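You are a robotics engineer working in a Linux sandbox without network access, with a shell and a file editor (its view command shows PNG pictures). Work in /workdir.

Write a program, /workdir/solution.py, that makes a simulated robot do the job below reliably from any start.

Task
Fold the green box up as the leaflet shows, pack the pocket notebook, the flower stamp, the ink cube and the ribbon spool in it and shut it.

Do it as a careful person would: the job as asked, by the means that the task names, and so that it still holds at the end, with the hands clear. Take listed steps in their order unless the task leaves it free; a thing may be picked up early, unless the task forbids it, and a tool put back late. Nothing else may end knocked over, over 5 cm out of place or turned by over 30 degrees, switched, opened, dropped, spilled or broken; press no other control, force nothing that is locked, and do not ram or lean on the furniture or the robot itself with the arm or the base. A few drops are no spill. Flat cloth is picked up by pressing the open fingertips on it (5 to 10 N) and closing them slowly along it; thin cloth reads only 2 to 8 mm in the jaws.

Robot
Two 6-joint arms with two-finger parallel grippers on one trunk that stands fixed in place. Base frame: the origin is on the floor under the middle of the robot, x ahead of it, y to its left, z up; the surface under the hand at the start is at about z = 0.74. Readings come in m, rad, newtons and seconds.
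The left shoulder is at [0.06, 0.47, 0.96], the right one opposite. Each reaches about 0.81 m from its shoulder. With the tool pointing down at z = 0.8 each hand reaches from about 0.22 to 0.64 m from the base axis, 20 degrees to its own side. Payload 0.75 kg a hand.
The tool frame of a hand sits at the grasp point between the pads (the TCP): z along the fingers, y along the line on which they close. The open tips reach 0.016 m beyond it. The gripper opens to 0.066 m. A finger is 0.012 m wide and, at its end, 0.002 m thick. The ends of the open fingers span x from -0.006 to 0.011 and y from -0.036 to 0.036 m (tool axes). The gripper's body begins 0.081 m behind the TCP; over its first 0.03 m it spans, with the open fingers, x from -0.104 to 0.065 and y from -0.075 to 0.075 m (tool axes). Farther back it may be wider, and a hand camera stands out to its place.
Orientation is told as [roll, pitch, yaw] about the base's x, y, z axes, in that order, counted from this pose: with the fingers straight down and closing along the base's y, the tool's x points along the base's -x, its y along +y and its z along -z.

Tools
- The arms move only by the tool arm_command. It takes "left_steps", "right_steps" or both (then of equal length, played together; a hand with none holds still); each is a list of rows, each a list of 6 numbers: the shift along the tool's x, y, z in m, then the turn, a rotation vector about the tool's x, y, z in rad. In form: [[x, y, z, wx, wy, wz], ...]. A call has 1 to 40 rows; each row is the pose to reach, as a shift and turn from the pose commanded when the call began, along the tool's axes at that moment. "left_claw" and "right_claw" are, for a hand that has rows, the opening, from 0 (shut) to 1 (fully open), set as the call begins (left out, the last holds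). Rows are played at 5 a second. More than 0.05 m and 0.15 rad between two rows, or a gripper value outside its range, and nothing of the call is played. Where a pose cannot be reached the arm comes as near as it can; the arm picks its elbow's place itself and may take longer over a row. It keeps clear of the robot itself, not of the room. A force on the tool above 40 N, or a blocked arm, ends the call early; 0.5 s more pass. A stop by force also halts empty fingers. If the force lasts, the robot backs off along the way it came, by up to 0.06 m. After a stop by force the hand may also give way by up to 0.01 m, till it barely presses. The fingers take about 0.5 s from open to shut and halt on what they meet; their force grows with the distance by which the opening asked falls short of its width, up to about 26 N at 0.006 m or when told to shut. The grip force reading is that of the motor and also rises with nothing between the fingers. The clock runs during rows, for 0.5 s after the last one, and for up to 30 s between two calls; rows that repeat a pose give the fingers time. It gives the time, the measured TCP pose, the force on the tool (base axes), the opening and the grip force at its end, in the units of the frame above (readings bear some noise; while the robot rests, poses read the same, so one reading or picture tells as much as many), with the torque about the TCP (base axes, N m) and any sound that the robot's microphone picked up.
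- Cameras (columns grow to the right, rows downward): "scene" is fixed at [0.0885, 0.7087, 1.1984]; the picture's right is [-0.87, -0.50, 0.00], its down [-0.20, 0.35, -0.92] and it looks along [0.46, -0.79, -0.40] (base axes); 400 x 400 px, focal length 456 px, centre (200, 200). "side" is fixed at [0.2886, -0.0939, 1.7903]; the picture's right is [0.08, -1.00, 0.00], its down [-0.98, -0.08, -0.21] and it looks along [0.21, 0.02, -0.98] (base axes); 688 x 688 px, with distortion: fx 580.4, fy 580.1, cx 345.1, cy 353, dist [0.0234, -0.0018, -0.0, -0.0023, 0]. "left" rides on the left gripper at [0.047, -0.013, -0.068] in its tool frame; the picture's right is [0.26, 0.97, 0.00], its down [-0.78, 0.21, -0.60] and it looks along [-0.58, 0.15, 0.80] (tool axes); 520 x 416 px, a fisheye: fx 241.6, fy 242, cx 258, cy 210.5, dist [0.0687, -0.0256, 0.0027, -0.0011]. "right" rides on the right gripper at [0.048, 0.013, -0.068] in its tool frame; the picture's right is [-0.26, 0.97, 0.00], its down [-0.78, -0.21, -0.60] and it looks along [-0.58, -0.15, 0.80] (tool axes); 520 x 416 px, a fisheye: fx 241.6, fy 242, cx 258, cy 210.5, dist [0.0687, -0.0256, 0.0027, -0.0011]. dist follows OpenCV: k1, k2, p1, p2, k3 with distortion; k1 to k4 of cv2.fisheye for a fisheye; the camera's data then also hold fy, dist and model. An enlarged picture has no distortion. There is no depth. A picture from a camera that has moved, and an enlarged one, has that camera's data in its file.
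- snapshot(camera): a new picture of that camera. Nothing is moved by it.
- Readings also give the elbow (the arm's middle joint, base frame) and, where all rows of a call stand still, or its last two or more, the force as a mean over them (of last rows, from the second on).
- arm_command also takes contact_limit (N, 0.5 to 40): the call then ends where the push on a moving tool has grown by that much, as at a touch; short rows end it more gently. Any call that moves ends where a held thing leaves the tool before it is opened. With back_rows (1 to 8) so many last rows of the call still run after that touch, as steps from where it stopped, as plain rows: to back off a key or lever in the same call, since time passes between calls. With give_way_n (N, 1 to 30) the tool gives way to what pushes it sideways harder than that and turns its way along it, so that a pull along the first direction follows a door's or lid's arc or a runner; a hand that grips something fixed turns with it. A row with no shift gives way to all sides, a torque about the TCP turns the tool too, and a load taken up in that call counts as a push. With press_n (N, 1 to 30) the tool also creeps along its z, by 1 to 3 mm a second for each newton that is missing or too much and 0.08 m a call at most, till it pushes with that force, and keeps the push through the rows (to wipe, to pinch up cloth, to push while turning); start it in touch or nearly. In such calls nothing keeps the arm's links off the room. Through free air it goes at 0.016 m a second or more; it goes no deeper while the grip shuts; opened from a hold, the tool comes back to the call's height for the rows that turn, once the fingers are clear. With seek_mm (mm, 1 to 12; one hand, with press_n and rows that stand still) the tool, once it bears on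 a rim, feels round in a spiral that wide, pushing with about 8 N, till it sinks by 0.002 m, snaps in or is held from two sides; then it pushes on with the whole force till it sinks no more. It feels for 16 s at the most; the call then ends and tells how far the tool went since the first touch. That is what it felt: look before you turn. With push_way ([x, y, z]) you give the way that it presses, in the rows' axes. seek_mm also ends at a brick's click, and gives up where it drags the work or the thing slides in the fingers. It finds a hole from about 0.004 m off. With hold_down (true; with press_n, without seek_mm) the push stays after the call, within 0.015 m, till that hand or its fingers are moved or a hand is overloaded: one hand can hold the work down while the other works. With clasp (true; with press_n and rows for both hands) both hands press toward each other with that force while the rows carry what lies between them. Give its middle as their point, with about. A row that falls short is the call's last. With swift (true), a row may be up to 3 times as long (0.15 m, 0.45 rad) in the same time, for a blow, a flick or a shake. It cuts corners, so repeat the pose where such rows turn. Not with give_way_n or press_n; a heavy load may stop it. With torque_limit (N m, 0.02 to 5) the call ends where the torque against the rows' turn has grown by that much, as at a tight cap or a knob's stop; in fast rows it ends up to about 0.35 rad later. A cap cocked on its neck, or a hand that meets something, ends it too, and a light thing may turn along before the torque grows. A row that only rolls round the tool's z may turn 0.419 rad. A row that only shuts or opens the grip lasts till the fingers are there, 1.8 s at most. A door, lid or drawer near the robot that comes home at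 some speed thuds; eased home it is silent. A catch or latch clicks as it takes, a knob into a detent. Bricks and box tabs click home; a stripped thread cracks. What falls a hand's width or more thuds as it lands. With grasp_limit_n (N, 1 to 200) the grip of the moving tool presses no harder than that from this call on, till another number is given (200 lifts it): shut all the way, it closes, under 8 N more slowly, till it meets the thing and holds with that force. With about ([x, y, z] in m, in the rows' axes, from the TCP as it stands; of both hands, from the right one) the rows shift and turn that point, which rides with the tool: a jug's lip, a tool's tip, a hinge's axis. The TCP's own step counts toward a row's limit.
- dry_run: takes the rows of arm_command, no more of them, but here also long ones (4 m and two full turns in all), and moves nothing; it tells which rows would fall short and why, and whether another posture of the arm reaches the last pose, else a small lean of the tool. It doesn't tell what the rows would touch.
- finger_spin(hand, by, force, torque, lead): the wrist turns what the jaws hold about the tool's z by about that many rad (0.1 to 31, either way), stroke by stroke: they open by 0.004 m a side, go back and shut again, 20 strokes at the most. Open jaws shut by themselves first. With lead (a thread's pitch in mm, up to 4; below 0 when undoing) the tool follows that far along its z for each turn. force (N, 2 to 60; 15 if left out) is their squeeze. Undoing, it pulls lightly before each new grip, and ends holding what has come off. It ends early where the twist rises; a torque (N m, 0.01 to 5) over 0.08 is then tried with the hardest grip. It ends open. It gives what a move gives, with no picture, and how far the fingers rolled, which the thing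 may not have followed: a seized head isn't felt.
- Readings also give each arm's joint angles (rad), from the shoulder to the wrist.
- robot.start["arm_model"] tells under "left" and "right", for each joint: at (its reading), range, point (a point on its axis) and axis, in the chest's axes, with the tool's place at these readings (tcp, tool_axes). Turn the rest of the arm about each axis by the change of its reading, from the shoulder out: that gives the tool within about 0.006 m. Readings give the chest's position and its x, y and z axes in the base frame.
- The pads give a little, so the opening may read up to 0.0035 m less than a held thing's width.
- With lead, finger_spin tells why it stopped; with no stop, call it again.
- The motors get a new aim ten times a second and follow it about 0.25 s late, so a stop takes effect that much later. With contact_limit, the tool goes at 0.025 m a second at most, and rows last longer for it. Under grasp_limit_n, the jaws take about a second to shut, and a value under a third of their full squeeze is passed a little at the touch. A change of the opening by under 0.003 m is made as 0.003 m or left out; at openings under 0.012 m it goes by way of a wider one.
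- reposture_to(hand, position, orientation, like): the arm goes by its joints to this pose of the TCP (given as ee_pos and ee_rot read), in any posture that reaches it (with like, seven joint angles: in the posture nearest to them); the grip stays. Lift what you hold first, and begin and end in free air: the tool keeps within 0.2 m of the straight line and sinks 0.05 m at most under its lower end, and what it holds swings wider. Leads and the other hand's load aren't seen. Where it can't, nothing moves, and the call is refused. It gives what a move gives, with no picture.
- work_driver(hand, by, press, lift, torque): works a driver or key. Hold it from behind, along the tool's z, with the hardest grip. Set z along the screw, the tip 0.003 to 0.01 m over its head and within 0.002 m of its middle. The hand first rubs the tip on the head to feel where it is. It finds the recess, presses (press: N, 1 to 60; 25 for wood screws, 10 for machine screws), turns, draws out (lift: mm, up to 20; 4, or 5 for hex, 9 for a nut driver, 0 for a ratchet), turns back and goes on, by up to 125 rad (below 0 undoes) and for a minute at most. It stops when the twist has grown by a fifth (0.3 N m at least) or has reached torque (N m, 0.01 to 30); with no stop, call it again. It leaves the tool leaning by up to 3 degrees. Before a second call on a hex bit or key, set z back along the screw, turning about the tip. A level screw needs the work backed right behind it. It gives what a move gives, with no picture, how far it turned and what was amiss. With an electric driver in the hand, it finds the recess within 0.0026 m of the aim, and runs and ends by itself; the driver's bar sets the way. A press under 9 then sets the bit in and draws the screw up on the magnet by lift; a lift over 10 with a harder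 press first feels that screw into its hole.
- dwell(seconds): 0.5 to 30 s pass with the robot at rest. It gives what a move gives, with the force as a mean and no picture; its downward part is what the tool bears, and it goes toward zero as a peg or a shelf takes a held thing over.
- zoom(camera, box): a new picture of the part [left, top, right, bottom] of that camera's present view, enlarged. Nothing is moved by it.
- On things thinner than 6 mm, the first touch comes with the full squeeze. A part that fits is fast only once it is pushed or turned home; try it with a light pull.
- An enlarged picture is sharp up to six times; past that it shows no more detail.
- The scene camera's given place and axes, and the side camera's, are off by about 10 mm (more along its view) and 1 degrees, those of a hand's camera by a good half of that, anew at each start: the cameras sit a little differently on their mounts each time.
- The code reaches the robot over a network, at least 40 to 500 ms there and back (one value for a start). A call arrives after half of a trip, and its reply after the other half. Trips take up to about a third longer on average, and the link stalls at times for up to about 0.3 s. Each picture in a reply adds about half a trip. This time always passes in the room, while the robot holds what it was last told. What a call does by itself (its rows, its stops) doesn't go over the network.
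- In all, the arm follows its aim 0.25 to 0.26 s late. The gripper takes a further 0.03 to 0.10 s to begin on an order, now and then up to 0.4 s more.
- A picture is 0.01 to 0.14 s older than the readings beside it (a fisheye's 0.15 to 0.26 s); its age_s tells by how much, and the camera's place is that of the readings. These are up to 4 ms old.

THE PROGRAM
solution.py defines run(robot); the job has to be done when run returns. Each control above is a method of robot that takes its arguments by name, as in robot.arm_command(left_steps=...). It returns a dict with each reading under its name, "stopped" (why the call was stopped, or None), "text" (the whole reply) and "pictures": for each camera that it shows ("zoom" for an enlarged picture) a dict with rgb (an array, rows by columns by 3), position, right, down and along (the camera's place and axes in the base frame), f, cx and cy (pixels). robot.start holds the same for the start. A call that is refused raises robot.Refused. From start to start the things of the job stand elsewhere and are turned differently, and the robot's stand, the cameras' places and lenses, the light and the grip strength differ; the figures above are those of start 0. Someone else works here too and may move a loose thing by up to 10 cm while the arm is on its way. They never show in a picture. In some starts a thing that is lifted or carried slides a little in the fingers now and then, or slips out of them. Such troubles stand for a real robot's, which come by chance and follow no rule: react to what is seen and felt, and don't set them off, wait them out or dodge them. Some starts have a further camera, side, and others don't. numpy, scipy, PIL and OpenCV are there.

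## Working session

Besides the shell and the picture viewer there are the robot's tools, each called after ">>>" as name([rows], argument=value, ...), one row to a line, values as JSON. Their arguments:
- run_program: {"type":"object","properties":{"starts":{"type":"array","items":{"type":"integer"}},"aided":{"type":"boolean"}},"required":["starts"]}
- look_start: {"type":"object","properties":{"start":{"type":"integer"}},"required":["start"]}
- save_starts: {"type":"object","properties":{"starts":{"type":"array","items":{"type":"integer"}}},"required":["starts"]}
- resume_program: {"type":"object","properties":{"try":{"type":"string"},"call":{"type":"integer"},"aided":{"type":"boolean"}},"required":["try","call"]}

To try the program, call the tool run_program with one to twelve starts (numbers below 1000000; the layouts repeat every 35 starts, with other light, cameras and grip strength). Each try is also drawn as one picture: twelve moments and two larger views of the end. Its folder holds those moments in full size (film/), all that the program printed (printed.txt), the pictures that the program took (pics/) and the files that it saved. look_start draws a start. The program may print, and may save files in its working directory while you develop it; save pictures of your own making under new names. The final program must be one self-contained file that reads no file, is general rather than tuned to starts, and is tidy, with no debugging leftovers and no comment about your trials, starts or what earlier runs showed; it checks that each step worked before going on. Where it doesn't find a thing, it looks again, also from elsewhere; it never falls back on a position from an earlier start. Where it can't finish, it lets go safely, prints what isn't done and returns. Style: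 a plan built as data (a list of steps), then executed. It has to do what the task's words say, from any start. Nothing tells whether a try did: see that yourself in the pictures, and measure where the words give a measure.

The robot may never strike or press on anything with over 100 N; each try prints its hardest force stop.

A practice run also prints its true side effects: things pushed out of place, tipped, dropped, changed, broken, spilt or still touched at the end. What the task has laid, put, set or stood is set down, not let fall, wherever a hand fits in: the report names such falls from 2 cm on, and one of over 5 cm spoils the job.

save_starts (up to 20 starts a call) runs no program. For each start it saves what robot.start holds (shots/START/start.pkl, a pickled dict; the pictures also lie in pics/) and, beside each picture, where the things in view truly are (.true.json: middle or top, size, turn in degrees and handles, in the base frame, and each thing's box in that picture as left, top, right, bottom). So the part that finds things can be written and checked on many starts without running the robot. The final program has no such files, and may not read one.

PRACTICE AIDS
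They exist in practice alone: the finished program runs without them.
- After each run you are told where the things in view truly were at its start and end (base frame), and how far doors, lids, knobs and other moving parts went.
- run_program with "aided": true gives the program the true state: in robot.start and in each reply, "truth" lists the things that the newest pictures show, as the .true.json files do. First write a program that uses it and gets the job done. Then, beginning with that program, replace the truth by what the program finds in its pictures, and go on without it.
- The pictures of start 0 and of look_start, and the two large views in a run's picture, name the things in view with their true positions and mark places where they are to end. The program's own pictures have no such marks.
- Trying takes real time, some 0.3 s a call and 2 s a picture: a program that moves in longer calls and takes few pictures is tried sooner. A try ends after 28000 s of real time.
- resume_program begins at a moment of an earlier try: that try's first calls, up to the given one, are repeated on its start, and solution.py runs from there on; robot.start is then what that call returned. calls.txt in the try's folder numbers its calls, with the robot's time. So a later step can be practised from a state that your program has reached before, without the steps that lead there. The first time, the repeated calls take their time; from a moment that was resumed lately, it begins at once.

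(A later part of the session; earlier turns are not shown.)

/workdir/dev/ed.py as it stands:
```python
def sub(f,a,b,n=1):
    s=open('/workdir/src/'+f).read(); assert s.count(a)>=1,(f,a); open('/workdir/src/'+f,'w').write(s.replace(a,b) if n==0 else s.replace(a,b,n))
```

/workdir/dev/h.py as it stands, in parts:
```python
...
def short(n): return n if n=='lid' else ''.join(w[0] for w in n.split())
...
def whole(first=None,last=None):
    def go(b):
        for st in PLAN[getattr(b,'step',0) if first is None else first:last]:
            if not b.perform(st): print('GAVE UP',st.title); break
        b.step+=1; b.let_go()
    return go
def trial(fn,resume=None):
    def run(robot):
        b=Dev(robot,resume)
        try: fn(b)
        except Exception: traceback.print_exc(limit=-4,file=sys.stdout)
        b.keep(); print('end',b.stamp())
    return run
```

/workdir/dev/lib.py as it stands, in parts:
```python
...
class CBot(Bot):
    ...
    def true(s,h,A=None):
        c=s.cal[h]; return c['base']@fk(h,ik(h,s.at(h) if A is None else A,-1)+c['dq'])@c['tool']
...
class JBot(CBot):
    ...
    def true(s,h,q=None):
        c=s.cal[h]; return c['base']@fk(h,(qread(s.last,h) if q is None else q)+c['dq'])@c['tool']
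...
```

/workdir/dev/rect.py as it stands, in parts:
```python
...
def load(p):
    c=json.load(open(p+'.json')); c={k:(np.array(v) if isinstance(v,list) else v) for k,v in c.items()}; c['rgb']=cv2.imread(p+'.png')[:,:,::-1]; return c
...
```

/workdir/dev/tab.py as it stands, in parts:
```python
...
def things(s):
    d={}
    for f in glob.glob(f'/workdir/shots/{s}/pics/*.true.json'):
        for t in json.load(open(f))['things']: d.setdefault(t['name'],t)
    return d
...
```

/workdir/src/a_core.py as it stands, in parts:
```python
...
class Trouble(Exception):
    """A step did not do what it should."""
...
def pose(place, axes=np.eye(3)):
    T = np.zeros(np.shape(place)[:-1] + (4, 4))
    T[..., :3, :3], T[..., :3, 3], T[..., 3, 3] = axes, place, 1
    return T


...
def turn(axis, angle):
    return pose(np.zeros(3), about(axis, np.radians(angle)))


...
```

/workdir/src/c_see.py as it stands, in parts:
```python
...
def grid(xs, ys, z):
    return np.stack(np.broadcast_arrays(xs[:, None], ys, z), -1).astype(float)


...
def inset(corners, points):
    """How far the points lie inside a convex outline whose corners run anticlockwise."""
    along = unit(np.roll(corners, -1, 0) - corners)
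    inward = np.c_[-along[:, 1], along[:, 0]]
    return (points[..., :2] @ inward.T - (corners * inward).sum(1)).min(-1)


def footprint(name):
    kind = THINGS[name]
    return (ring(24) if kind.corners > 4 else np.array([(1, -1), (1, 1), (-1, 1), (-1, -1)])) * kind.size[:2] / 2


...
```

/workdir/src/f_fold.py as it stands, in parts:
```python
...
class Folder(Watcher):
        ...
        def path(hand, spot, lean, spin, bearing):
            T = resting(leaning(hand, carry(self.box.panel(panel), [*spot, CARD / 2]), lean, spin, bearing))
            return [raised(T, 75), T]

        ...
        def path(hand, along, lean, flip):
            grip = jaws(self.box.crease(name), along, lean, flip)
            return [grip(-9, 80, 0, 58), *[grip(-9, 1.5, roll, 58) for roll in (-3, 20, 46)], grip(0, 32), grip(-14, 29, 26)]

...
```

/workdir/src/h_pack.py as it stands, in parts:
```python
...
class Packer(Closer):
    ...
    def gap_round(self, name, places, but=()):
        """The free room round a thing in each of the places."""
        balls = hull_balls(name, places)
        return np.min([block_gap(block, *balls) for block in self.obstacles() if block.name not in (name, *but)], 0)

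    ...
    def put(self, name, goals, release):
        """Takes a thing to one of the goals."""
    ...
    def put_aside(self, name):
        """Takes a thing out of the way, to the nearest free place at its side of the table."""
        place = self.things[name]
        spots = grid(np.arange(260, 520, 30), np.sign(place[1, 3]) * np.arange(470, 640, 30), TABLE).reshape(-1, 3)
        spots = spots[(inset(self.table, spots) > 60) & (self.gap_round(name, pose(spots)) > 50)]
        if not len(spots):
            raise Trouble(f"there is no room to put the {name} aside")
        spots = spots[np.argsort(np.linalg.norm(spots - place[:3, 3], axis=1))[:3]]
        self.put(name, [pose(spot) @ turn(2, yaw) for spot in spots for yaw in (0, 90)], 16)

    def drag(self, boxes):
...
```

```bash
cd /workdir; ls runs/097_start0 | grep -v -E 'state_|look_' ; ls runs/097_start0/film; tail -60 runs/097_start0/printed.txt | cut -c1-220; cat solution.py | head -30
```

```text
calls.txt
cams.pkl
film
film.png
pics
printed.txt
solution.py
trace.txt
00_1807s.png
01_1904s.png
02_2007s.png
03_2113s.png
04_2164s.png
05_2195s.png
06_2324s.png
07_2427s.png
08_2562s.png
09_2631s.png
10_2690s.png
11_2702s.png
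  way 1083 l 0.96 al=20,le=0,sp=135
  way 1083 r 0.85 sp=(45, 15),le=30,sp=135,be=0
  look 1115 (409,-75,-0.8) err(1.1,-0.9,0.1) wt=52/81 llw=89/90
#17 lift the right lid wing [1115 p234 1875s real 50 cpu 10]
#18 fold the right lid wing [1115 p234 1875s real 50 cpu 10]
#19 raise the back wall [1115 p234 1875s real 50 cpu 10]
  way 1115 l 1.00 al=0,le=40,sw=0,sp=0
  way 1115 r 0.83 al=20,le=30,fl=0
  look 1142 (410,-81,-1.5) err(0.6,-1.3,0.2) lbe=86/89 wt=52/78 bw=43/43 lid=4/5
#20 pack the pocket notebook [1142 p241 1940s real 110 cpu 21]
  way 1142 l 0.43 go=0,si=0,le=25,fl=1
  things 1147 pn(628,298,-35.3) err(0.9,1.1,-0)
  things 1164 pn(415,-48,87.7) err(4.5,-0.7,-0)
  look 1172 (409,-80,-1.6) err(-0.5,-0.4,0.2) wt=53/78
#21 pack the ribbon spool [1172 p247 1998s real 153 cpu 27]
  way 1172 r 0.97 go=0,si=195,le=0,fl=0
  things 1177 rs(558,-430,-158.3) err(0.1,-0.6,-4)
  things 1188 rs(411,-110,158.2) err(0.9,1.0,4)
  look 1196 (409,-80,-1.6) err(-0.5,-0.0,0.2) wt=53/78
#22 pack the flower stamp [1196 p253 2042s real 188 cpu 32]
  slide (410,-20,0.0)
  way 1196 r 1.00 wa=front wall,al=-30,le=0,fl=0
  look 1219 (411,-22,0.2) err(-0.4,-0.6,0.4) wt=53/77 iw=98/102
  way 1219 l 0.75 go=0,si=180,le=15,fl=0
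  things 1224 fs(418,462,0.7) err(-0.4,0.4,2)
  things 1236 fs(358,-50,-92.3) err(-1.0,-0.7,-0)
  look 1244 (409,-21,-0.2) err(-0.5,-0.0,0.4) wt=54/77 iw=98/102
#23 pack the ink cube [1244 p266 2129s real 261 cpu 46]
While trying to pack the ink cube: the ink cube's place in the box is taken.
  look 1260 (409,-21,-0.3) err(-0.5,-0.6,0.3) wt=54/77 iw=98/102
While trying to pack the ink cube: the ink cube's place in the box is taken.
  look 1278 (410,-21,-0.3) err(-0.2,-0.4,0.4) wt=54/77 iw=98/102
  way 1280 r 0.85 go=0,si=0,le=8,fl=0
  things 1285 ic(370,-439,3.7) err(0.0,-0.6,2)
  things 1298 ic(465,-50,177.7) err(-0.4,0.6,-0)
  look 1306 (409,-21,-0.3) err(-0.6,-0.5,0.3) wt=55/77 iw=98/102
#24 shut the lid [1306 p284 2238s real 345 cpu 62]
  way 1306 l 1.00 al=0,le=40,sw=0,sp=0
  way 1306 r 0.43 al=40,le=40,fl=1
  TEXT 1331 stopped in row 2 (left hand): the force on the tool passed its limit at 50 N (the readings are from after the stop)
While trying to shut the lid: the arm stopped in row 2 (left hand): the force on the tool passed its limit at 50 N.
  look 1345 (412,-58,-0.7) err(0.9,-0.7,0.2) wt=55/77 iw=98/102 bw=46/46 lid=21/21 rlw=78/75
  way 1347 l 1.00 al=0,le=40,sw=0,sp=0
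  way 1347 r 0.25 al=40,le=40,fl=1
  TEXT 1372 stopped in row 2 (left hand): the force on the tool passed its limit at 46 N (the readings are from after the stop)
While trying to shut the lid: the arm stopped in row 2 (left hand): the force on the tool passed its limit at 46 N.
  look 1386 (416,-87,-0.8) err(0.8,-1.0,0.2) wt=56/76 iw=98/102 bw=46/45 lid=21/21 rlw=76/72
  way 1388 l 1.00 al=0,le=40,sw=0,sp=0
  way 1388 r 0.25 al=40,le=50,fl=0
  look 1420 (415,-98,0.4) err(-0.4,-1.0,0.3) rbe=86/90 wt=56/76 iw=98/102 lid=67/66 lf=88/84
  way 1420 r 1.00 le=50,sw=0,sp=0
  look 1447 (417,-101,0.2) err(0.5,-1.5,0.3) wt=57/76 iw=98/102 bw=52/52 lid=54/54
  way 1447 l 1.00 al=0,le=40,sw=0,sp=135
While trying to shut the lid: no hand can hold the box.
  look 1461 (417,-101,0.2) err(0.4,-1.4,0.2) wt=57/76 iw=98/102 bw=52/52 lid=54/54
  way 1463 l 1.00 al=0,le=40,sw=0,sp=0
While trying to shut the lid: no hand can hold the box.
  look 1477 (417,-101,0.2) err(0.4,-1.3,0.2) wt=57/76 iw=98/102 bw=52/52 lid=54/54
GAVE UP shut the lid
end [1485 p324 2702s real 1157 cpu 587]
import sys; sys.path.insert(0,'/workdir/dev')
from h import *
run=trial(whole(16,25),(90,1083))
```

View /workdir/start0/pics/000_side.png

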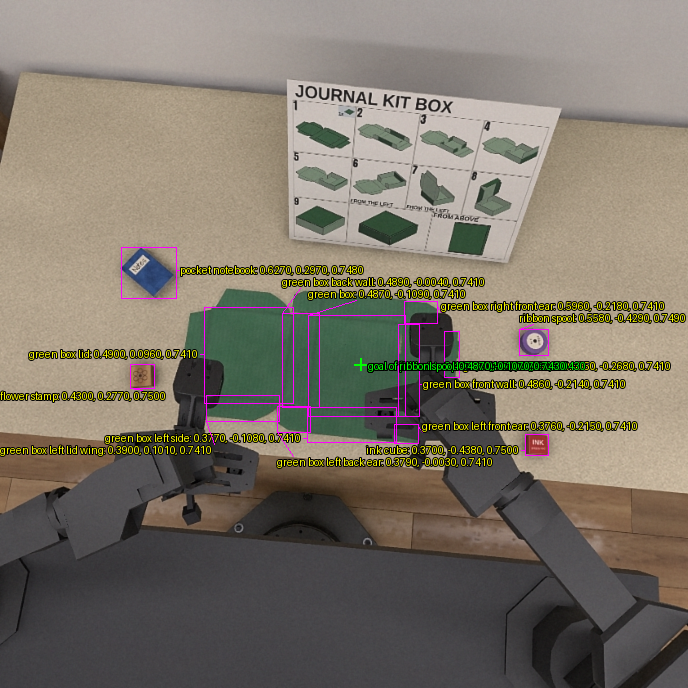

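```bash
cd /workdir; awk '$1>=1306 && $1<=1447' runs/097_start0/trace.txt | cut -c1-200 | grep -v -E 'visit|anchor|travel' | head -90; ls runs/097_start0/pics | tail -50 | tr '\n' ' '
```

```text
1314 2259s take_hold:51<shut_lid:131 | r* [87 -37 34] m[0 0 2] F[-9 -5 6] w24 g0
1315 2260s settle:350<take_hold:52 | r* [87 -35 32] m[0 1 1] F[-9 -5 6] w24 g0
1316 2261s settle:350<take_hold:52 | r* [87 -35 32] m[1 1 1] F[5 2 7] w24 g0
1317 2262s settle:350<take_hold:52 | r* [88 -35 32] m[1 1 1] F[8 5 8] w24 g0
1318 2264s take_hold:53<shut_lid:131 | r* [86 -34 31] m[-1 3 0] F[5 3 8] w2 g26
1319 2265s shut_lid:132<perform:182 | r* [86 -34 31] m[-1 3 0] F[1 2 12] w2 g26
1322 2275s shut_lid:134<perform:182 | l* [5 3 129] m[5 6 3] F[-12 15 7] w0 g20 | r [87 -37 31] m[1 -1 0] F[2 0 13] w2 g26
1323 2276s settle:350<shut_lid:135 | l* [6 0 128] m[6 3 3] F[-13 16 8] w0 g21 | r [89 -38 31] m[2 -2 0] F[4 1 12] w2 g26
1324 2277s settle:350<shut_lid:135 | l* [6 -1 128] m[6 1 3] F[3 3 11] w0 g20 | r [89 -39 31] m[2 -2 0] F[4 1 11] w2 g26
1325 2278s settle:350<shut_lid:135 | l* [5 -1 128] m[5 2 3] F[-1 6 10] w0 g20 | r [89 -39 31] m[2 -2 0] F[4 2 12] w2 g26
1326 2279s drop_hold:58<shut_lid:137 | l [1 -4 127] m[1 -1 2] F[0 3 9] w0 g20 | r* [86 -38 28] m[0 -1 -3] F[-1 -1 3] w24 g0
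1327 2281s drop_hold:59<shut_lid:137 | l [1 -4 126] m[1 -1 1] F[0 5 9] w0 g20 | r* [86 -72 71] m[-1 0 -2] F[11 6 -7] w24 g0
1330 2288s shut_lid:139<perform:182 | l* [3 -16 118] m[3 -13 39] F[-4 10 32] w0 g20
1331 2289s settle:350<shut_lid:140 | l* [4 -15 115] m[4 -12 37] F[-1 0 0] w0 g0
1332 2290s let_go:161<perform:173 | l* [5 -15 116] m[0 0 0] F[-2 1 0] w0 g0
1333 2292s let_go:161<perform:173 | l* [3 15 147] m[0 -1 -1] F[9 -9 -4] w0 g0
1355 2368s take_hold:51<shut_lid:131 | r* [87 -35 33] m[0 1 2] F[-9 -5 5] w24 g0
1356 2369s settle:350<take_hold:52 | r* [87 -34 32] m[1 2 1] F[-7 -3 7] w24 g0
1357 2370s settle:350<take_hold:52 | r* [87 -35 32] m[0 2 1] F[6 5 6] w24 g0
1358 2371s settle:350<take_hold:52 | r* [86 -36 32] m[-1 1 1] F[1 2 7] w24 g0
1359 2372s take_hold:53<shut_lid:131 | r* [84 -36 31] m[-2 1 0] F[4 3 8] w2 g26
1360 2374s shut_lid:132<perform:182 | r* [84 -36 31] m[-2 1 0] F[6 5 10] w2 g26
1363 2382s shut_lid:134<perform:182 | l* [3 0 129] m[3 3 4] F[-13 17 6] w0 g20 | r [86 -39 31] m[-1 -3 0] F[2 1 11] w2 g26
1364 2383s settle:350<shut_lid:135 | l* [2 -1 128] m[2 1 3] F[-12 17 8] w0 g20 | r [86 -40 31] m[-1 -3 0] F[2 1 10] w2 g26
1365 2384s settle:350<shut_lid:135 | l* [3 -3 128] m[3 0 3] F[-2 6 11] w0 g20 | r [87 -40 31] m[0 -4 0] F[2 1 10] w2 g26
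1366 2385s settle:350<shut_lid:135 | l* [3 -3 128] m[3 -1 3] F[4 0 13] w0 g20 | r [87 -41 31] m[0 -4 0] F[3 2 10] w2 g26
1367 2387s drop_hold:58<shut_lid:137 | l [1 -4 127] m[1 -1 2] F[2 -1 10] w0 g20 | r* [84 -38 28] m[-3 -2 -3] F[0 -1 4] w24 g0
1368 2388s drop_hold:59<shut_lid:137 | l [1 -4 127] m[1 -1 1] F[2 -1 10] w0 g21 | r* [85 -72 72] m[-1 0 -1] F[10 5 -6] w24 g0
1371 2396s shut_lid:139<perform:182 | l* [7 -14 124] m[7 -12 45] F[-6 10 32] w0 g20
1372 2397s settle:350<shut_lid:140 | l* [7 -14 122] m[7 -12 43] F[0 0 1] w0 g0
1373 2398s let_go:161<perform:173 | l* [7 -14 122] m[0 0 0] F[-1 2 0] w0 g0
1374 2400s let_go:161<perform:173 | l* [5 17 152] m[-1 0 -2] F[11 -10 -4] w0 g0
1396 2469s take_hold:51<shut_lid:131 | r* [87 -36 34] m[0 1 2] F[-8 -4 6] w24 g1
1397 2470s settle:350<take_hold:52 | r* [87 -35 34] m[1 1 2] F[-8 -3 7] w24 g0
1398 2471s settle:350<take_hold:52 | r* [87 -35 34] m[0 2 2] F[1 1 7] w24 g0
1399 2472s settle:350<take_hold:52 | r* [87 -35 34] m[0 2 2] F[4 3 7] w24 g0
1400 2474s take_hold:53<shut_lid:131 | r* [86 -35 33] m[-1 2 1] F[-1 0 9] w2 g26
1401 2475s shut_lid:132<perform:182 | r* [86 -35 33] m[-1 2 1] F[5 3 13] w2 g26
1404 2484s shut_lid:134<perform:182 | l* [3 1 129] m[3 4 4] F[-14 16 5] w0 g20 | r [87 -38 33] m[0 -1 1] F[1 1 13] w2 g26
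1405 2485s settle:350<shut_lid:135 | l* [3 -2 128] m[3 1 3] F[-12 17 6] w0 g20 | r [87 -39 33] m[1 -2 1] F[3 0 12] w2 g26
1406 2486s settle:350<shut_lid:135 | l* [3 -3 128] m[3 0 3] F[-12 16 6] w0 g20 | r [88 -39 33] m[1 -2 1] F[3 1 12] w2 g26
1407 2487s settle:350<shut_lid:135 | l* [3 -4 127] m[3 -1 2] F[4 0 9] w0 g20 | r [88 -39 33] m[2 -3 1] F[3 2 11] w2 g26
1408 2488s drop_hold:58<shut_lid:137 | l [1 -4 125] m[1 -2 -1] F[2 -1 8] w0 g20 | r* [87 -39 30] m[0 -2 -1] F[3 1 1] w24 g0
1409 2490s drop_hold:59<shut_lid:137 | l [1 -4 123] m[1 -2 -2] F[2 -1 7] w0 g20 | r* [86 -79 67] m[0 0 0] F[10 3 -7] w24 g0
1412 2498s shut_lid:139<perform:182 | l* [-4 -6 74] m[-4 -3 -4] F[4 -3 5] w0 g20
1413 2499s settle:350<shut_lid:140 | l* [-4 -3 72] m[-4 0 -6] F[7 -9 -2] w0 g20
1414 2500s settle:350<shut_lid:140 | l* [-3 -3 75] m[-3 0 -3] F[4 -4 -4] w0 g20
1415 2501s settle:350<shut_lid:140 | l* [-2 -3 77] m[-2 0 -2] F[1 -2 -5] w0 g20
1423 2518s tuck_flap:114<shut_lid:143 | l [2 7 84] m[1 -1 6] F[2 -3 -2] w0 g20 | r* [-1 -98 85] m[-1 0 0] F[-6 -2 2] w0 g19
1424 2521s tuck_flap:116<shut_lid:143 | l [2 7 85] m[2 -1 6] F[3 -3 -1] w0 g20 | r* [-1 -69 86] m[-1 2 2] F[-7 -5 3] w0 g18
1425 2522s settle:350<tuck_flap:117 | l [2 7 85] m[2 -1 6] F[3 -2 -2] w0 g20 | r* [-1 -69 85] m[-1 2 0] F[-6 -4 3] w0 g18
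1426 2523s settle:350<tuck_flap:117 | l [2 7 85] m[2 -1 7] F[2 -2 -1] w0 g20 | r* [-3 -70 84] m[-3 1 -1] F[3 0 1] w0 g18
1427 2524s settle:350<tuck_flap:117 | l [2 7 86] m[2 -1 7] F[3 -2 -2] w0 g20 | r* [0 -70 85] m[0 1 0] F[-7 -2 2] w0 g18
1428 2526s tuck_flap:118<shut_lid:143 | l* [3 7 73] m[2 -2 4] F[0 0 7] w0 g20 | r* [2 -70 74] m[2 -1 1] F[-5 -4 4] w0 g18
1429 2528s tuck_flap:119<shut_lid:143 | l [3 7 72] m[2 -1 3] F[0 1 5] w0 g20 | r* [-1 -125 106] m[-1 0 -1] F[9 2 -5] w0 g19
1432 2535s shut_lid:146<perform:182 | l* [2 8 55] m[1 0 5] F[-4 4 11] w0 g20
1433 2535s press:30<shut_lid:147 | l* [2 8 55] m[1 0 5] F[-8 9 10] w0 g20
1434 2536s press:31<shut_lid:147 | l* [2 8 54] m[2 0 3] F[-1 0 12] w0 g20
1435 2538s press:32<shut_lid:147 | l* [2 8 52] m[2 0 2] F[4 -6 16] w0 g20
1436 2548s shut_lid:148<perform:182 | l [2 9 51] m[1 0 0] F[1 -2 17] w0 g20
1437 2550s let_up:35<shut_lid:150 | l* [2 9 51] m[1 0 1] F[-5 5 7] w0 g19
1438 2551s let_up:36<shut_lid:150 | l* [1 10 148] m[1 1 -2] F[1 0 -5] w0 g20
1439 2562s shut_lid:151<perform:182 | l [2 9 153] m[1 0 3] F[2 -2 -4] w0 g20
1468_zoom.json 1468_zoom.png 1469_scene.json 1469_scene.png 1470_side.json 1470_side.png 1475_right.json 1475_right.png 1476_zoom.json 1476_zoom.png 1477_zoom.json 1477_zoom.png 1500_right.json 1500_right.png 1501_zoom.json 1501_zoom.png 1502_zoom.json 1502_zoom.png 1527_left.json 1527_left.png 1528_right.json 1528_right.png 1529_zoom.json 1529_zoom.png 1530_zoom.json 1530_zoom.png 1541_left.json 1541_left.png 1542_right.json 1542_right.png 1543_zoom.json 1543_zoom.png 1544_zoom.json 1544_zoom.png 1545_scene.json 1545_scene.png 1546_side.json 1546_side.png 1557_left.json 1557_left.png 1558_right.json 1558_right.png 1559_zoom.json 1559_zoom.png 1560_zoom.json 1560_zoom.png 1561_scene.json 1561_scene.png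 1562_side.json 1562_side.png 
```

```bash
cd /workdir; cat dev/mont.py; ls runs/097_start0/pics | awk -F_ '$1>1380 && $1<1545' | grep png | tr '\n' ' '; sed -n '1330,1336p' runs/097_start0/calls.txt | cut -c1-200; grep -n -i "zoom\|snap" runs/097_start0/calls.txt | tail -45 | cut -c1-80 | tr '\n' ';'
```

```text
import sys,cv2,numpy as np
def mont(files,cols,w,out,labels=None):
    ims=[]
    for i,f in enumerate(files):
        im=cv2.imread(f) if isinstance(f,str) else f
        if im is None: im=np.zeros((100,100,3),np.uint8)
        im=cv2.resize(im,(w,int(w*im.shape[0]/im.shape[1])),interpolation=cv2.INTER_AREA if im.shape[1]>w else cv2.INTER_CUBIC)
        lab=labels[i] if labels else (f.split('/')[-1] if isinstance(f,str) else str(i))
        cv2.putText(im,lab,(3,14),0,0.5,(0,255,255),1)
        ims.append(im)
    h=max(i.shape[0] for i in ims)
    ims=[np.pad(i,((0,h-i.shape[0]),(0,0),(0,0))) for i in ims]
    while len(ims)%cols: ims.append(np.zeros_like(ims[0]))
    cv2.imwrite(out,np.vstack([np.hstack(ims[i:i+cols]) for i in range(0,len(ims),cols)]))
if __name__=='__main__':
    mont(sys.argv[4:],int(sys.argv[2]),int(sys.argv[3]),sys.argv[1])
1385_left.png 1386_right.png 1387_zoom.png 1388_zoom.png 1393_right.png 1394_zoom.png 1395_zoom.png 1424_left.png 1425_right.png 1426_zoom.png 1427_zoom.png 1428_scene.png 1429_side.png 1434_right.png 1435_zoom.png 1436_zoom.png 1465_left.png 1466_right.png 1467_zoom.png 1468_zoom.png 1469_scene.png 1470_side.png 1475_right.png 1476_zoom.png 1477_zoom.png 1500_right.png 1501_zoom.png 1502_zoom.png 1527_left.png 1528_right.png 1529_zoom.png 1530_zoom.png 1541_left.png 1542_right.png 1543_zoom.png 1544_zoom.png 1330 2288.2 s arm_command
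1331 2289.2 s arm_command
1332 2290.3 s arm_command
1333 2292.1 s arm_command
1334 2292.9 s reposture_to
1335 2293.7 s reposture_to
1336 2297.5 s arm_command
1298:1298 2227.3 s snapshot;1303:1303 2238.6 s snapshot;1304:1304 2238.7 s snapshot;1305:1305 2238.8 s zoom;1306:1306 2239.0 s zoom;1311:1311 2256.8 s snapshot;1312:1312 2256.9 s zoom;1313:1313 2257.1 s zoom;1342:1342 2308.9 s snapshot;1343:1343 2309.0 s snapshot;1344:1344 2309.1 s zoom;1345:1345 2309.3 s zoom;1346:1346 2323.5 s snapshot;1347:1347 2323.6 s snapshot;1352:1352 2365.4 s snapshot;1353:1353 2365.6 s zoom;1354:1354 2365.8 s zoom;1383:1383 2416.2 s snapshot;1384:1384 2416.3 s snapshot;1385:1385 2416.5 s zoom;1386:1386 2416.6 s zoom;1387:1387 2426.8 s snapshot;1388:1388 2427.0 s snapshot;1393:1393 2466.7 s snapshot;1394:1394 2466.8 s zoom;1395:1395 2467.0 s zoom;1418:1418 2506.1 s snapshot;1419:1419 2506.2 s zoom;1420:1420 2506.4 s zoom;1444:1444 2571.0 s snapshot;1445:1445 2571.2 s snapshot;1446:1446 2571.3 s zoom;1447:1447 2571.5 s zoom;1458:1458 2623.4 s snapshot;1459:1459 2623.6 s snapshot;1460:1460 2623.8 s zoom;1461:1461 2623.9 s zoom;1462:1462 2630.6 s snapshot;1463:1463 2630.7 s snapshot;1474:1474 2682.8 s snapshot;1475:1475 2682.9 s snapshot;1476:1476 2683.1 s zoom;1477:1477 2683.2 s zoom;1478:1478 2690.0 s snapshot;1479:1479 2690.1 s snapshot;
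```

```bash
cd /workdir; P=runs/097_start0/pics; python3 dev/mont.py dev/m.png 3 520 $P/1385_left.png $P/1386_right.png $P/1387_zoom.png $P/1500_right.png $P/1501_zoom.png $P/1502_zoom.png $P/1527_left.png $P/1528_right.png $P/1529_zoom.png
```

```text
(no output)
```

View /workdir/dev/m.png

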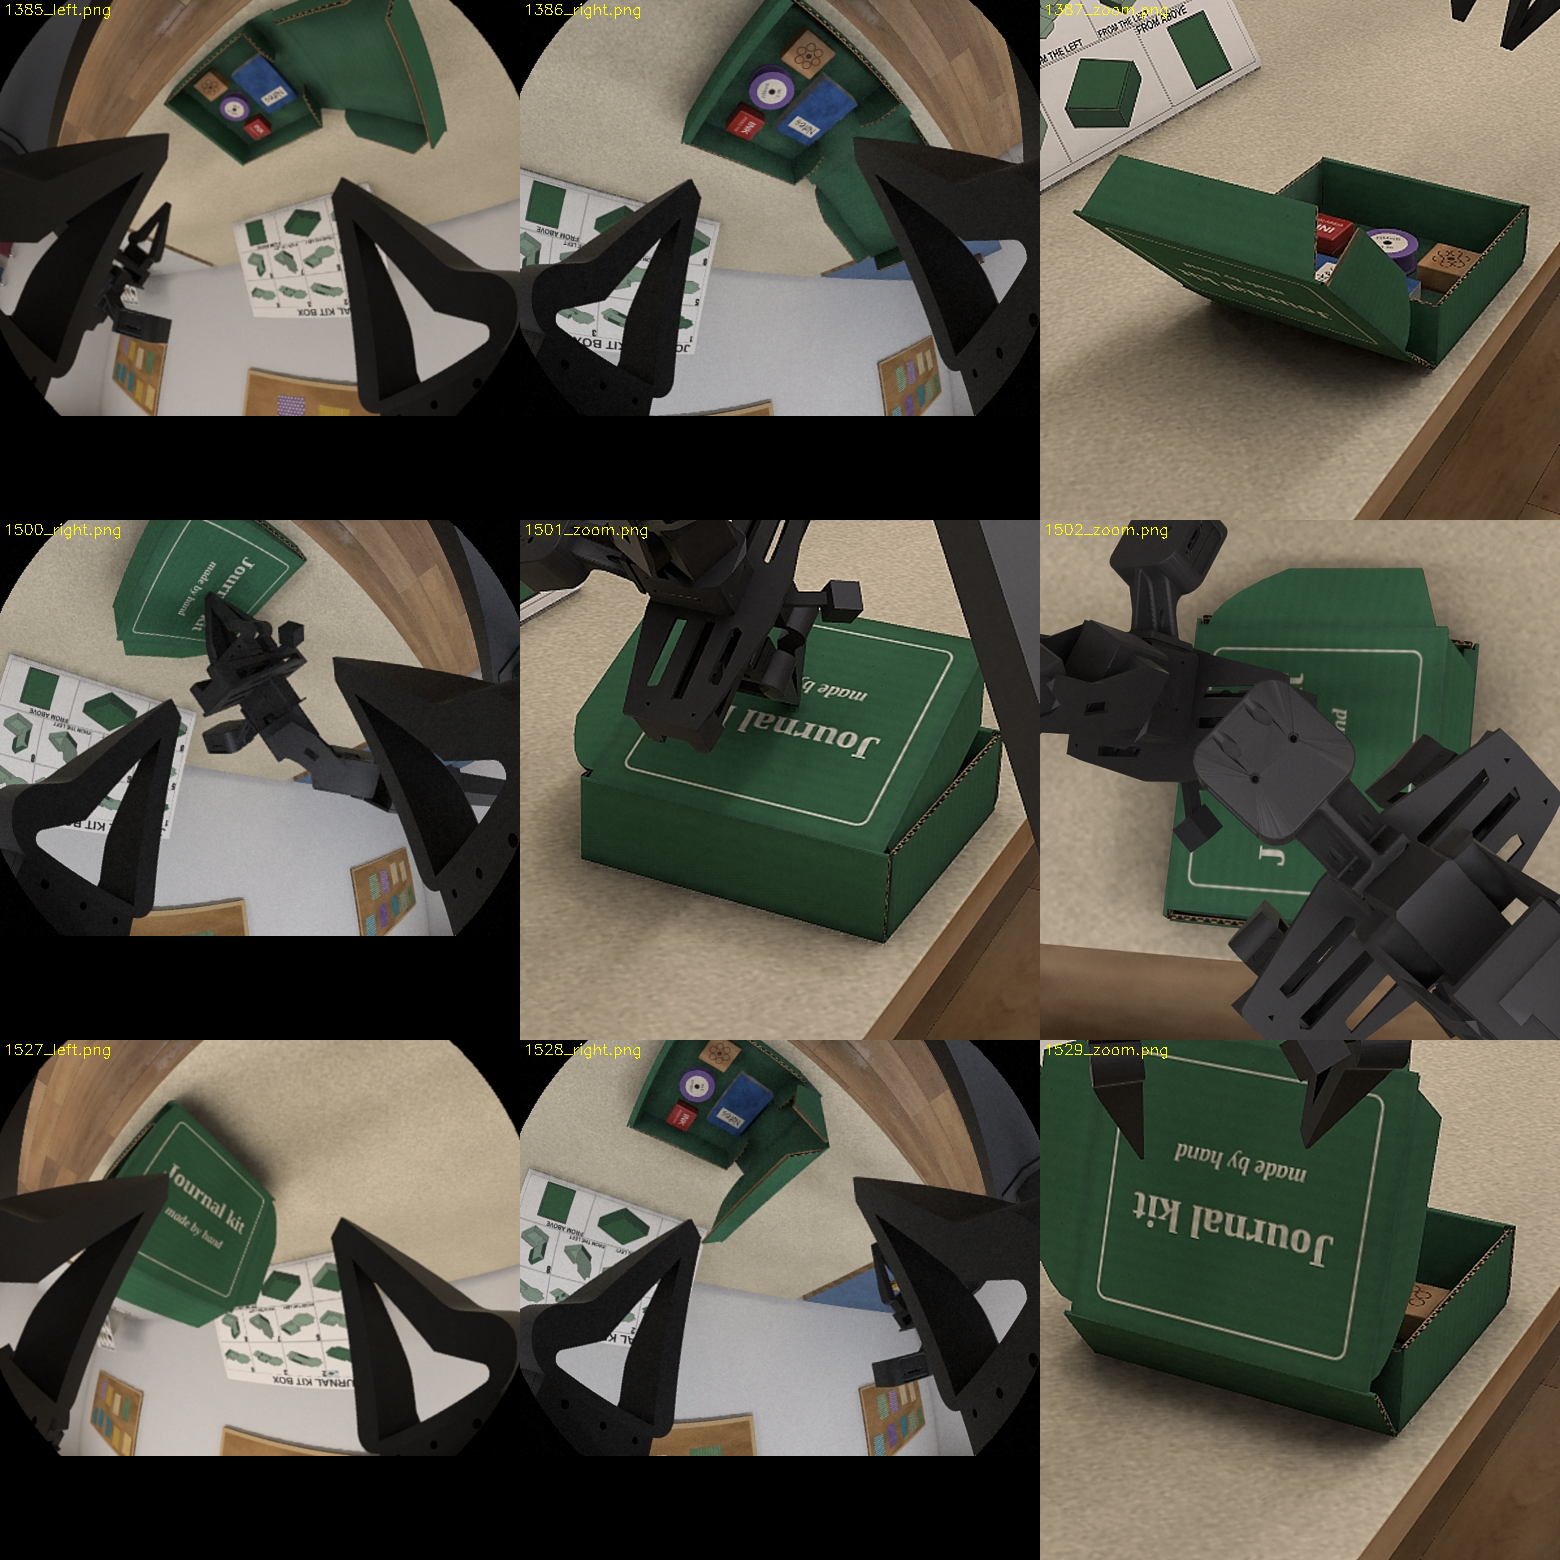

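```bash
cd /workdir; python3 - <<'E'
import sys; sys.path.insert(0,'dev')
from h import *
s=pickle.load(open('runs/097_start0/state_1306.pkl','rb'))
print({short(k):round(v,1) for k,v in s['box'].angle.items()})
for k,t in s['truth'].items():
    if 'now' in t: print(k,{a:b for a,b in t.items() if a not in('name','box','centre','size','pivot','axis')})
print(s['truth']['green box'])
E
ls runs/07[3-7]*/printed.txt; tail -40 runs/075_start0/printed.txt | cut -c1-250
```

```text
{'b': 0.0, 'rs': np.float64(91.3), 'ls': np.float64(90.8), 'rfe': np.float64(89.7), 'lfe': np.float64(89.9), 'rbe': np.float64(85.9), 'lbe': np.float64(88.4), 'fw': np.float64(90.7), 'wt': np.float64(54.6), 'iw': np.float64(98.0), 'bw': np.float64(40.9), 'lid': np.float64(3.1), 'rlw': np.float64(87.1), 'llw': np.float64(90.0), 'lf': np.float64(84.7)}
green box left front ear {'handles': [[0.378, -0.105, 0.755]], 'moves': 'turns', 'now': 89.6, 'shut_open': [90.0, 0.0]}
green box left side {'moves': 'turns', 'now': 89.9, 'shut_open': [90.0, 0.0]}
green box front wall {'moves': 'turns', 'now': 89.6, 'shut_open': [90.0, 0.0]}
green box wall top {'moves': 'turns', 'now': 76.6, 'shut_open': [90.0, 0.0]}
green box inner wall {'handles': [[0.41, -0.101, 0.752]], 'moves': 'turns', 'now': 102.3, 'shut_open': [90.0, 0.0]}
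green box left lid wing {'handles': [[0.333, 0.136, 0.857]], 'moves': 'turns', 'now': 89.7, 'shut_open': [90.0, 0.0]}
green box left back ear {'handles': [[0.374, 0.053, 0.756]], 'moves': 'turns', 'now': 88.8, 'shut_open': [90.0, 0.0]}
green box back wall {'moves': 'turns', 'now': 40.2, 'shut_open': [90.0, 0.0]}
green box right front ear {'handles': [[0.445, -0.106, 0.76]], 'moves': 'turns', 'now': 89.6, 'shut_open': [90.0, 0.0]}
green box lid {'moves': 'turns', 'now': 3.8, 'shut_open': [90.0, 0.0]}
green box right side {'moves': 'turns', 'now': 90.5, 'shut_open': [90.0, 0.0]}
green box lid flap {'handles': [[0.417, 0.181, 0.902]], 'moves': 'turns', 'now': 84.7, 'shut_open': [90.0, 0.0]}
green box right lid wing {'handles': [[0.5, 0.132, 0.857]], 'moves': 'turns', 'now': 85.3, 'shut_open': [90.0, 0.0]}
green box right back ear {'handles': [[0.454, 0.053, 0.76]], 'moves': 'turns', 'now': 86.7, 'shut_open': [90.0, 0.0]}
{'name': 'green box', 'centre': [0.412, -0.027, 0.741], 'size': [0.173, 0.163, 0.003], 'yaw': -1.0, 'tilt': 0, 'foot_top_z': [0.74, 0.743]}
runs/073_start0/printed.txt
runs/074_start0/printed.txt
runs/075_start0/printed.txt
runs/076_start0/printed.txt
runs/077_start0/printed.txt

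 [660] 71 [ 447.4 -167.8] -1.2 tilt 0 lid=71 bw=90 rlw=87 llw=89 lbe=90 lf=84 rs=89 ls=89 wt=75 iw=104 fw=90
[-81.7  59.8]
r 1.00 {'along': 0, 'lean': 50, 'swing': 0, 'spin': 0} |  r tip [ -1.1 -71.1  68.9] miss 0.2 F [-4.9 -1.8  3.6] w 0.0 g 17.4 |  [669] [ 447.9 -168.4] lf=98
[-72.4  56.9]
 r tip [ -0.4 -68.4  69.3] miss 1.5 F [-6.8 -2.8  2.7] w 0.0 g 17.9 |  [672] [ 447.9 -168.4] lf=103
[-69.3  56.1]

 [675] 79 [ 448.4 -167.9] -1.1 tilt 0 lf=102 wt=75 lid=82 iw=104 fw=90 lfe=90 bw=87 rlw=87 llw=89 lbe=89 rs=89
[-66.7  37.8]

 [680] away [ 448.3 -167.8] -1.2 tilt 0 lid=83 bw=87 rlw=87 llw=89 lbe=89 lf=92 rs=89 ls=89 wt=75 iw=104

 [683] 90 [ 448.2 -166.3] -1.2 tilt 0 lid=93 bw=90 lbe=93 rlw=88 llw=89 rs=90 ls=90 lf=88 wt=75 iw=104 fw=90

 [689] pressed [ 448.3 -166.4] -1.1 tilt 0 lid=93 bw=89 rlw=88 llw=89 rs=90 ls=90 lf=87 wt=75 iw=104 fw=90

 [693] up [ 448.3 -166.5] -1.1 tilt 0 lid=93 bw=87 wt=75 llw=89 rlw=88 rs=90 ls=90 lf=86 iw=104 fw=90

 [698] later [ 448.3 -166.5] -1.1 tilt 0 
```

```bash
cd /workdir; cp -r src old/src4; python3 - <<'E'
import sys; sys.path.insert(0,'dev')
from ed import sub
sub('h_pack.py','''        """Takes a thing out of the way, to the nearest free place at its side of the table."""
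        place = self.things[name]
        spots = grid(np.arange(260, 520, 30), np.sign(place[1, 3]) * np.arange(470, 640, 30), TABLE).reshape(-1, 3)
        spots = spots[(inset(self.table, spots) > 60) & (self.gap_round(name, pose(spots)) > 50)]
        if not len(spots):
            raise Trouble(f"there is no room to put the {name} aside")
        spots = spots[np.argsort(np.linalg.norm(spots - place[:3, 3], axis=1))[:3]]
        self.put(name, [pose(spot) @ turn(2, yaw) for spot in spots for yaw in (0, 90)], 16)
''','''        """Takes a thing out of the way, to a free place far out at its side of the table."""
        side, radius = np.sign(self.things[name][1, 3]), np.linalg.norm(footprint(name), axis=1).max()
        spots = grid(np.arange(240, 600, 20), side * np.arange(320, 600, 20), TABLE).reshape(-1, 3)
        gaps = np.minimum(*[self.gap_round(name, pose(spots) @ turn(2, yaw)) for yaw in (0, 90)])
        costs = np.linalg.norm((spots[:, :2] - (390, 500 * side)) * (0.5, 1), axis=1) - 2 * np.minimum(gaps, 50)
        free = np.flatnonzero((inset(self.table, spots) > radius + 15) & (gaps > 25))
        if not len(free):
            raise Trouble(f"there is no room to put the {name} aside")
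        self.put(name, [pose(spots[i]) @ turn(2, yaw) for i in sorted(free, key=costs.item)[:3] for yaw in (0, 90)], 16)
''')
E
cat > solution.py <<'E'
import sys; sys.path.insert(0,'/workdir/dev')
from h import *
run=trial(whole(0,2))
E
python3 - <<'E'
import json,glob
for s in range(35):
    f=glob.glob(f'/workdir/shots/{s}/pics/*scene.true.json')+glob.glob(f'/workdir/shots/{s}/pics/*side.true.json')
    if not f: print(s,'none'); continue
    T={}
    for g in glob.glob(f'/workdir/shots/{s}/pics/*.true.json'):
        d=json.load(open(g)); d=d if isinstance(d,list) else d.get('things',d)
        for t in d: T[t['name']]=t
    o=f"{s} {'S' if len(f)>1 else '-'} "
    b=T.get('green box'); o+=f"box({b['centre'][0]*1e3:.0f},{b['centre'][1]*1e3:.0f},{b.get('yaw')})" if b else 'nobox'
    l=T.get('green box lid'); o+=f" lid_y {l['centre'][1]*1e3:.0f}" if l else ''
    for n in ('pocket notebook','flower stamp','ribbon spool','ink cube'):
        if n in T: o+=f" {n[:2]}({T[n]['centre'][0]*1e3:.0f},{T[n]['centre'][1]*1e3:.0f})"
    print(o)
E
```

```text
0 S box(487,-109,-1.0) lid_y 96 po(627,297) fl(430,277) ri(558,-429) in(370,-438)
1 S box(408,-31,31.0) lid_y 146 po(575,264) fl(510,414) ri(278,-313) in(260,-429)
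2 S box(414,-11,-153.0) po(523,348) fl(306,419) ri(344,-246) in(567,-360)
3 S box(462,-72,12.0) lid_y 130 po(426,448) fl(415,306) ri(518,-426) in(360,-300)
4 S box(376,78,-25.0) lid_y 265 po(374,525) fl(266,381) ri(516,-400) in(441,-264)
5 S box(380,-8,0.0) lid_y 197 po(552,345) fl(398,360) ri(672,-304) in(560,-299)
6 S box(373,16,7.0) lid_y 220 po(545,439) fl(572,281) ri(275,-329) in(414,-248)
7 S box(462,-37,-4.0) lid_y 168 po(285,377) fl(296,283) ri(438,-427) in(397,-499)
8 S box(386,-45,20.0) lid_y 148 po(438,300) fl(521,425) ri(410,-453) in(503,-246)
9 S box(423,-82,28.0) lid_y 99 po(442,391) fl(479,257) ri(318,-370) in(405,-335)
10 S box(456,56,170.0) lid_y -146 po(279,148) fl(452,357) ri(290,-305) in(598,-301)
11 S box(361,-136,2.0) lid_y 69 po(471,218) fl(387,245) ri(544,-391) in(453,-460)
12 S box(324,16,27.0) lid_y 198 po(334,406) fl(435,269) ri(349,-246) in(474,-249)
13 S box(363,111,22.0) lid_y 302 po(607,393) fl(456,327) ri(458,-364) in(473,-201)
14 S box(312,-69,-174.0) lid_y -273 po(444,236) fl(572,359) ri(358,-458) in(454,-394)
15 S box(481,23,-15.0) po(452,424) fl(370,270) ri(606,-302) in(450,-376)
16 S box(422,-18,-30.0) po(362,280) fl(523,361) ri(373,-315) in(466,-474)
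17 S box(366,9,-156.0) lid_y -179 po(381,294) fl(279,305) ri(325,-445) in(563,-361)
18 S box(416,-33,-162.0) lid_y -228 po(667,279) fl(356,264) ri(656,-444) in(282,-275)
19 S box(286,-124,2.0) lid_y 82 po(330,373) fl(435,229) ri(425,-369) in(517,-314)
20 S box(462,-135,9.0) lid_y 68 po(451,277) fl(534,379) ri(686,-487) in(514,-417)
21 S box(364,-60,-17.0) lid_y 137 po(431,342) fl(432,459) ri(584,-393) in(416,-310)
22 S box(337,-133,29.0) lid_y 47 po(366,324) fl(290,200) ri(428,-369) in(256,-353)
23 S box(460,202,166.0) lid_y 3 po(336,552) fl(264,331) ri(343,-230) in(341,-353)
24 S box(284,220,-158.0) lid_y 29 po(274,479) fl(377,463) ri(370,-243) in(284,-145)
25 S box(421,32,17.0) lid_y 228 po(582,400) fl(573,228) ri(439,-338) in(604,-466)
26 S box(435,84,-25.0) lid_y 270 po(297,479) fl(438,458) ri(356,-242) in(431,-285)
27 S box(402,-125,-19.0) po(302,140) fl(360,322) ri(478,-398) in(399,-390)
28 S box(443,-70,-9.0) lid_y 132 po(247,379) fl(226,240) ri(316,-374) in(230,-429)
29 S box(406,-152,39.0) lid_y 7 po(473,162) fl(396,365) ri(398,-407) in(323,-348)
30 S box(400,-56,42.0) lid_y 95 po(301,384) fl(467,300) ri(438,-307) in(543,-376)
31 S box(421,-150,8.0) lid_y 53 po(440,251) fl(523,352) ri(444,-395) in(327,-439)
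32 S box(410,154,-11.0) lid_y 355 po(597,552) fl(687,296) ri(432,-140) in(429,-323)
33 S box(436,-4,25.0) lid_y 182 po(529,308) fl(418,423) ri(394,-305) in(328,-406)
34 S box(331,99,-138.0) lid_y -54 po(286,367) fl(418,325) ri(560,-212) in(292,-333)
```

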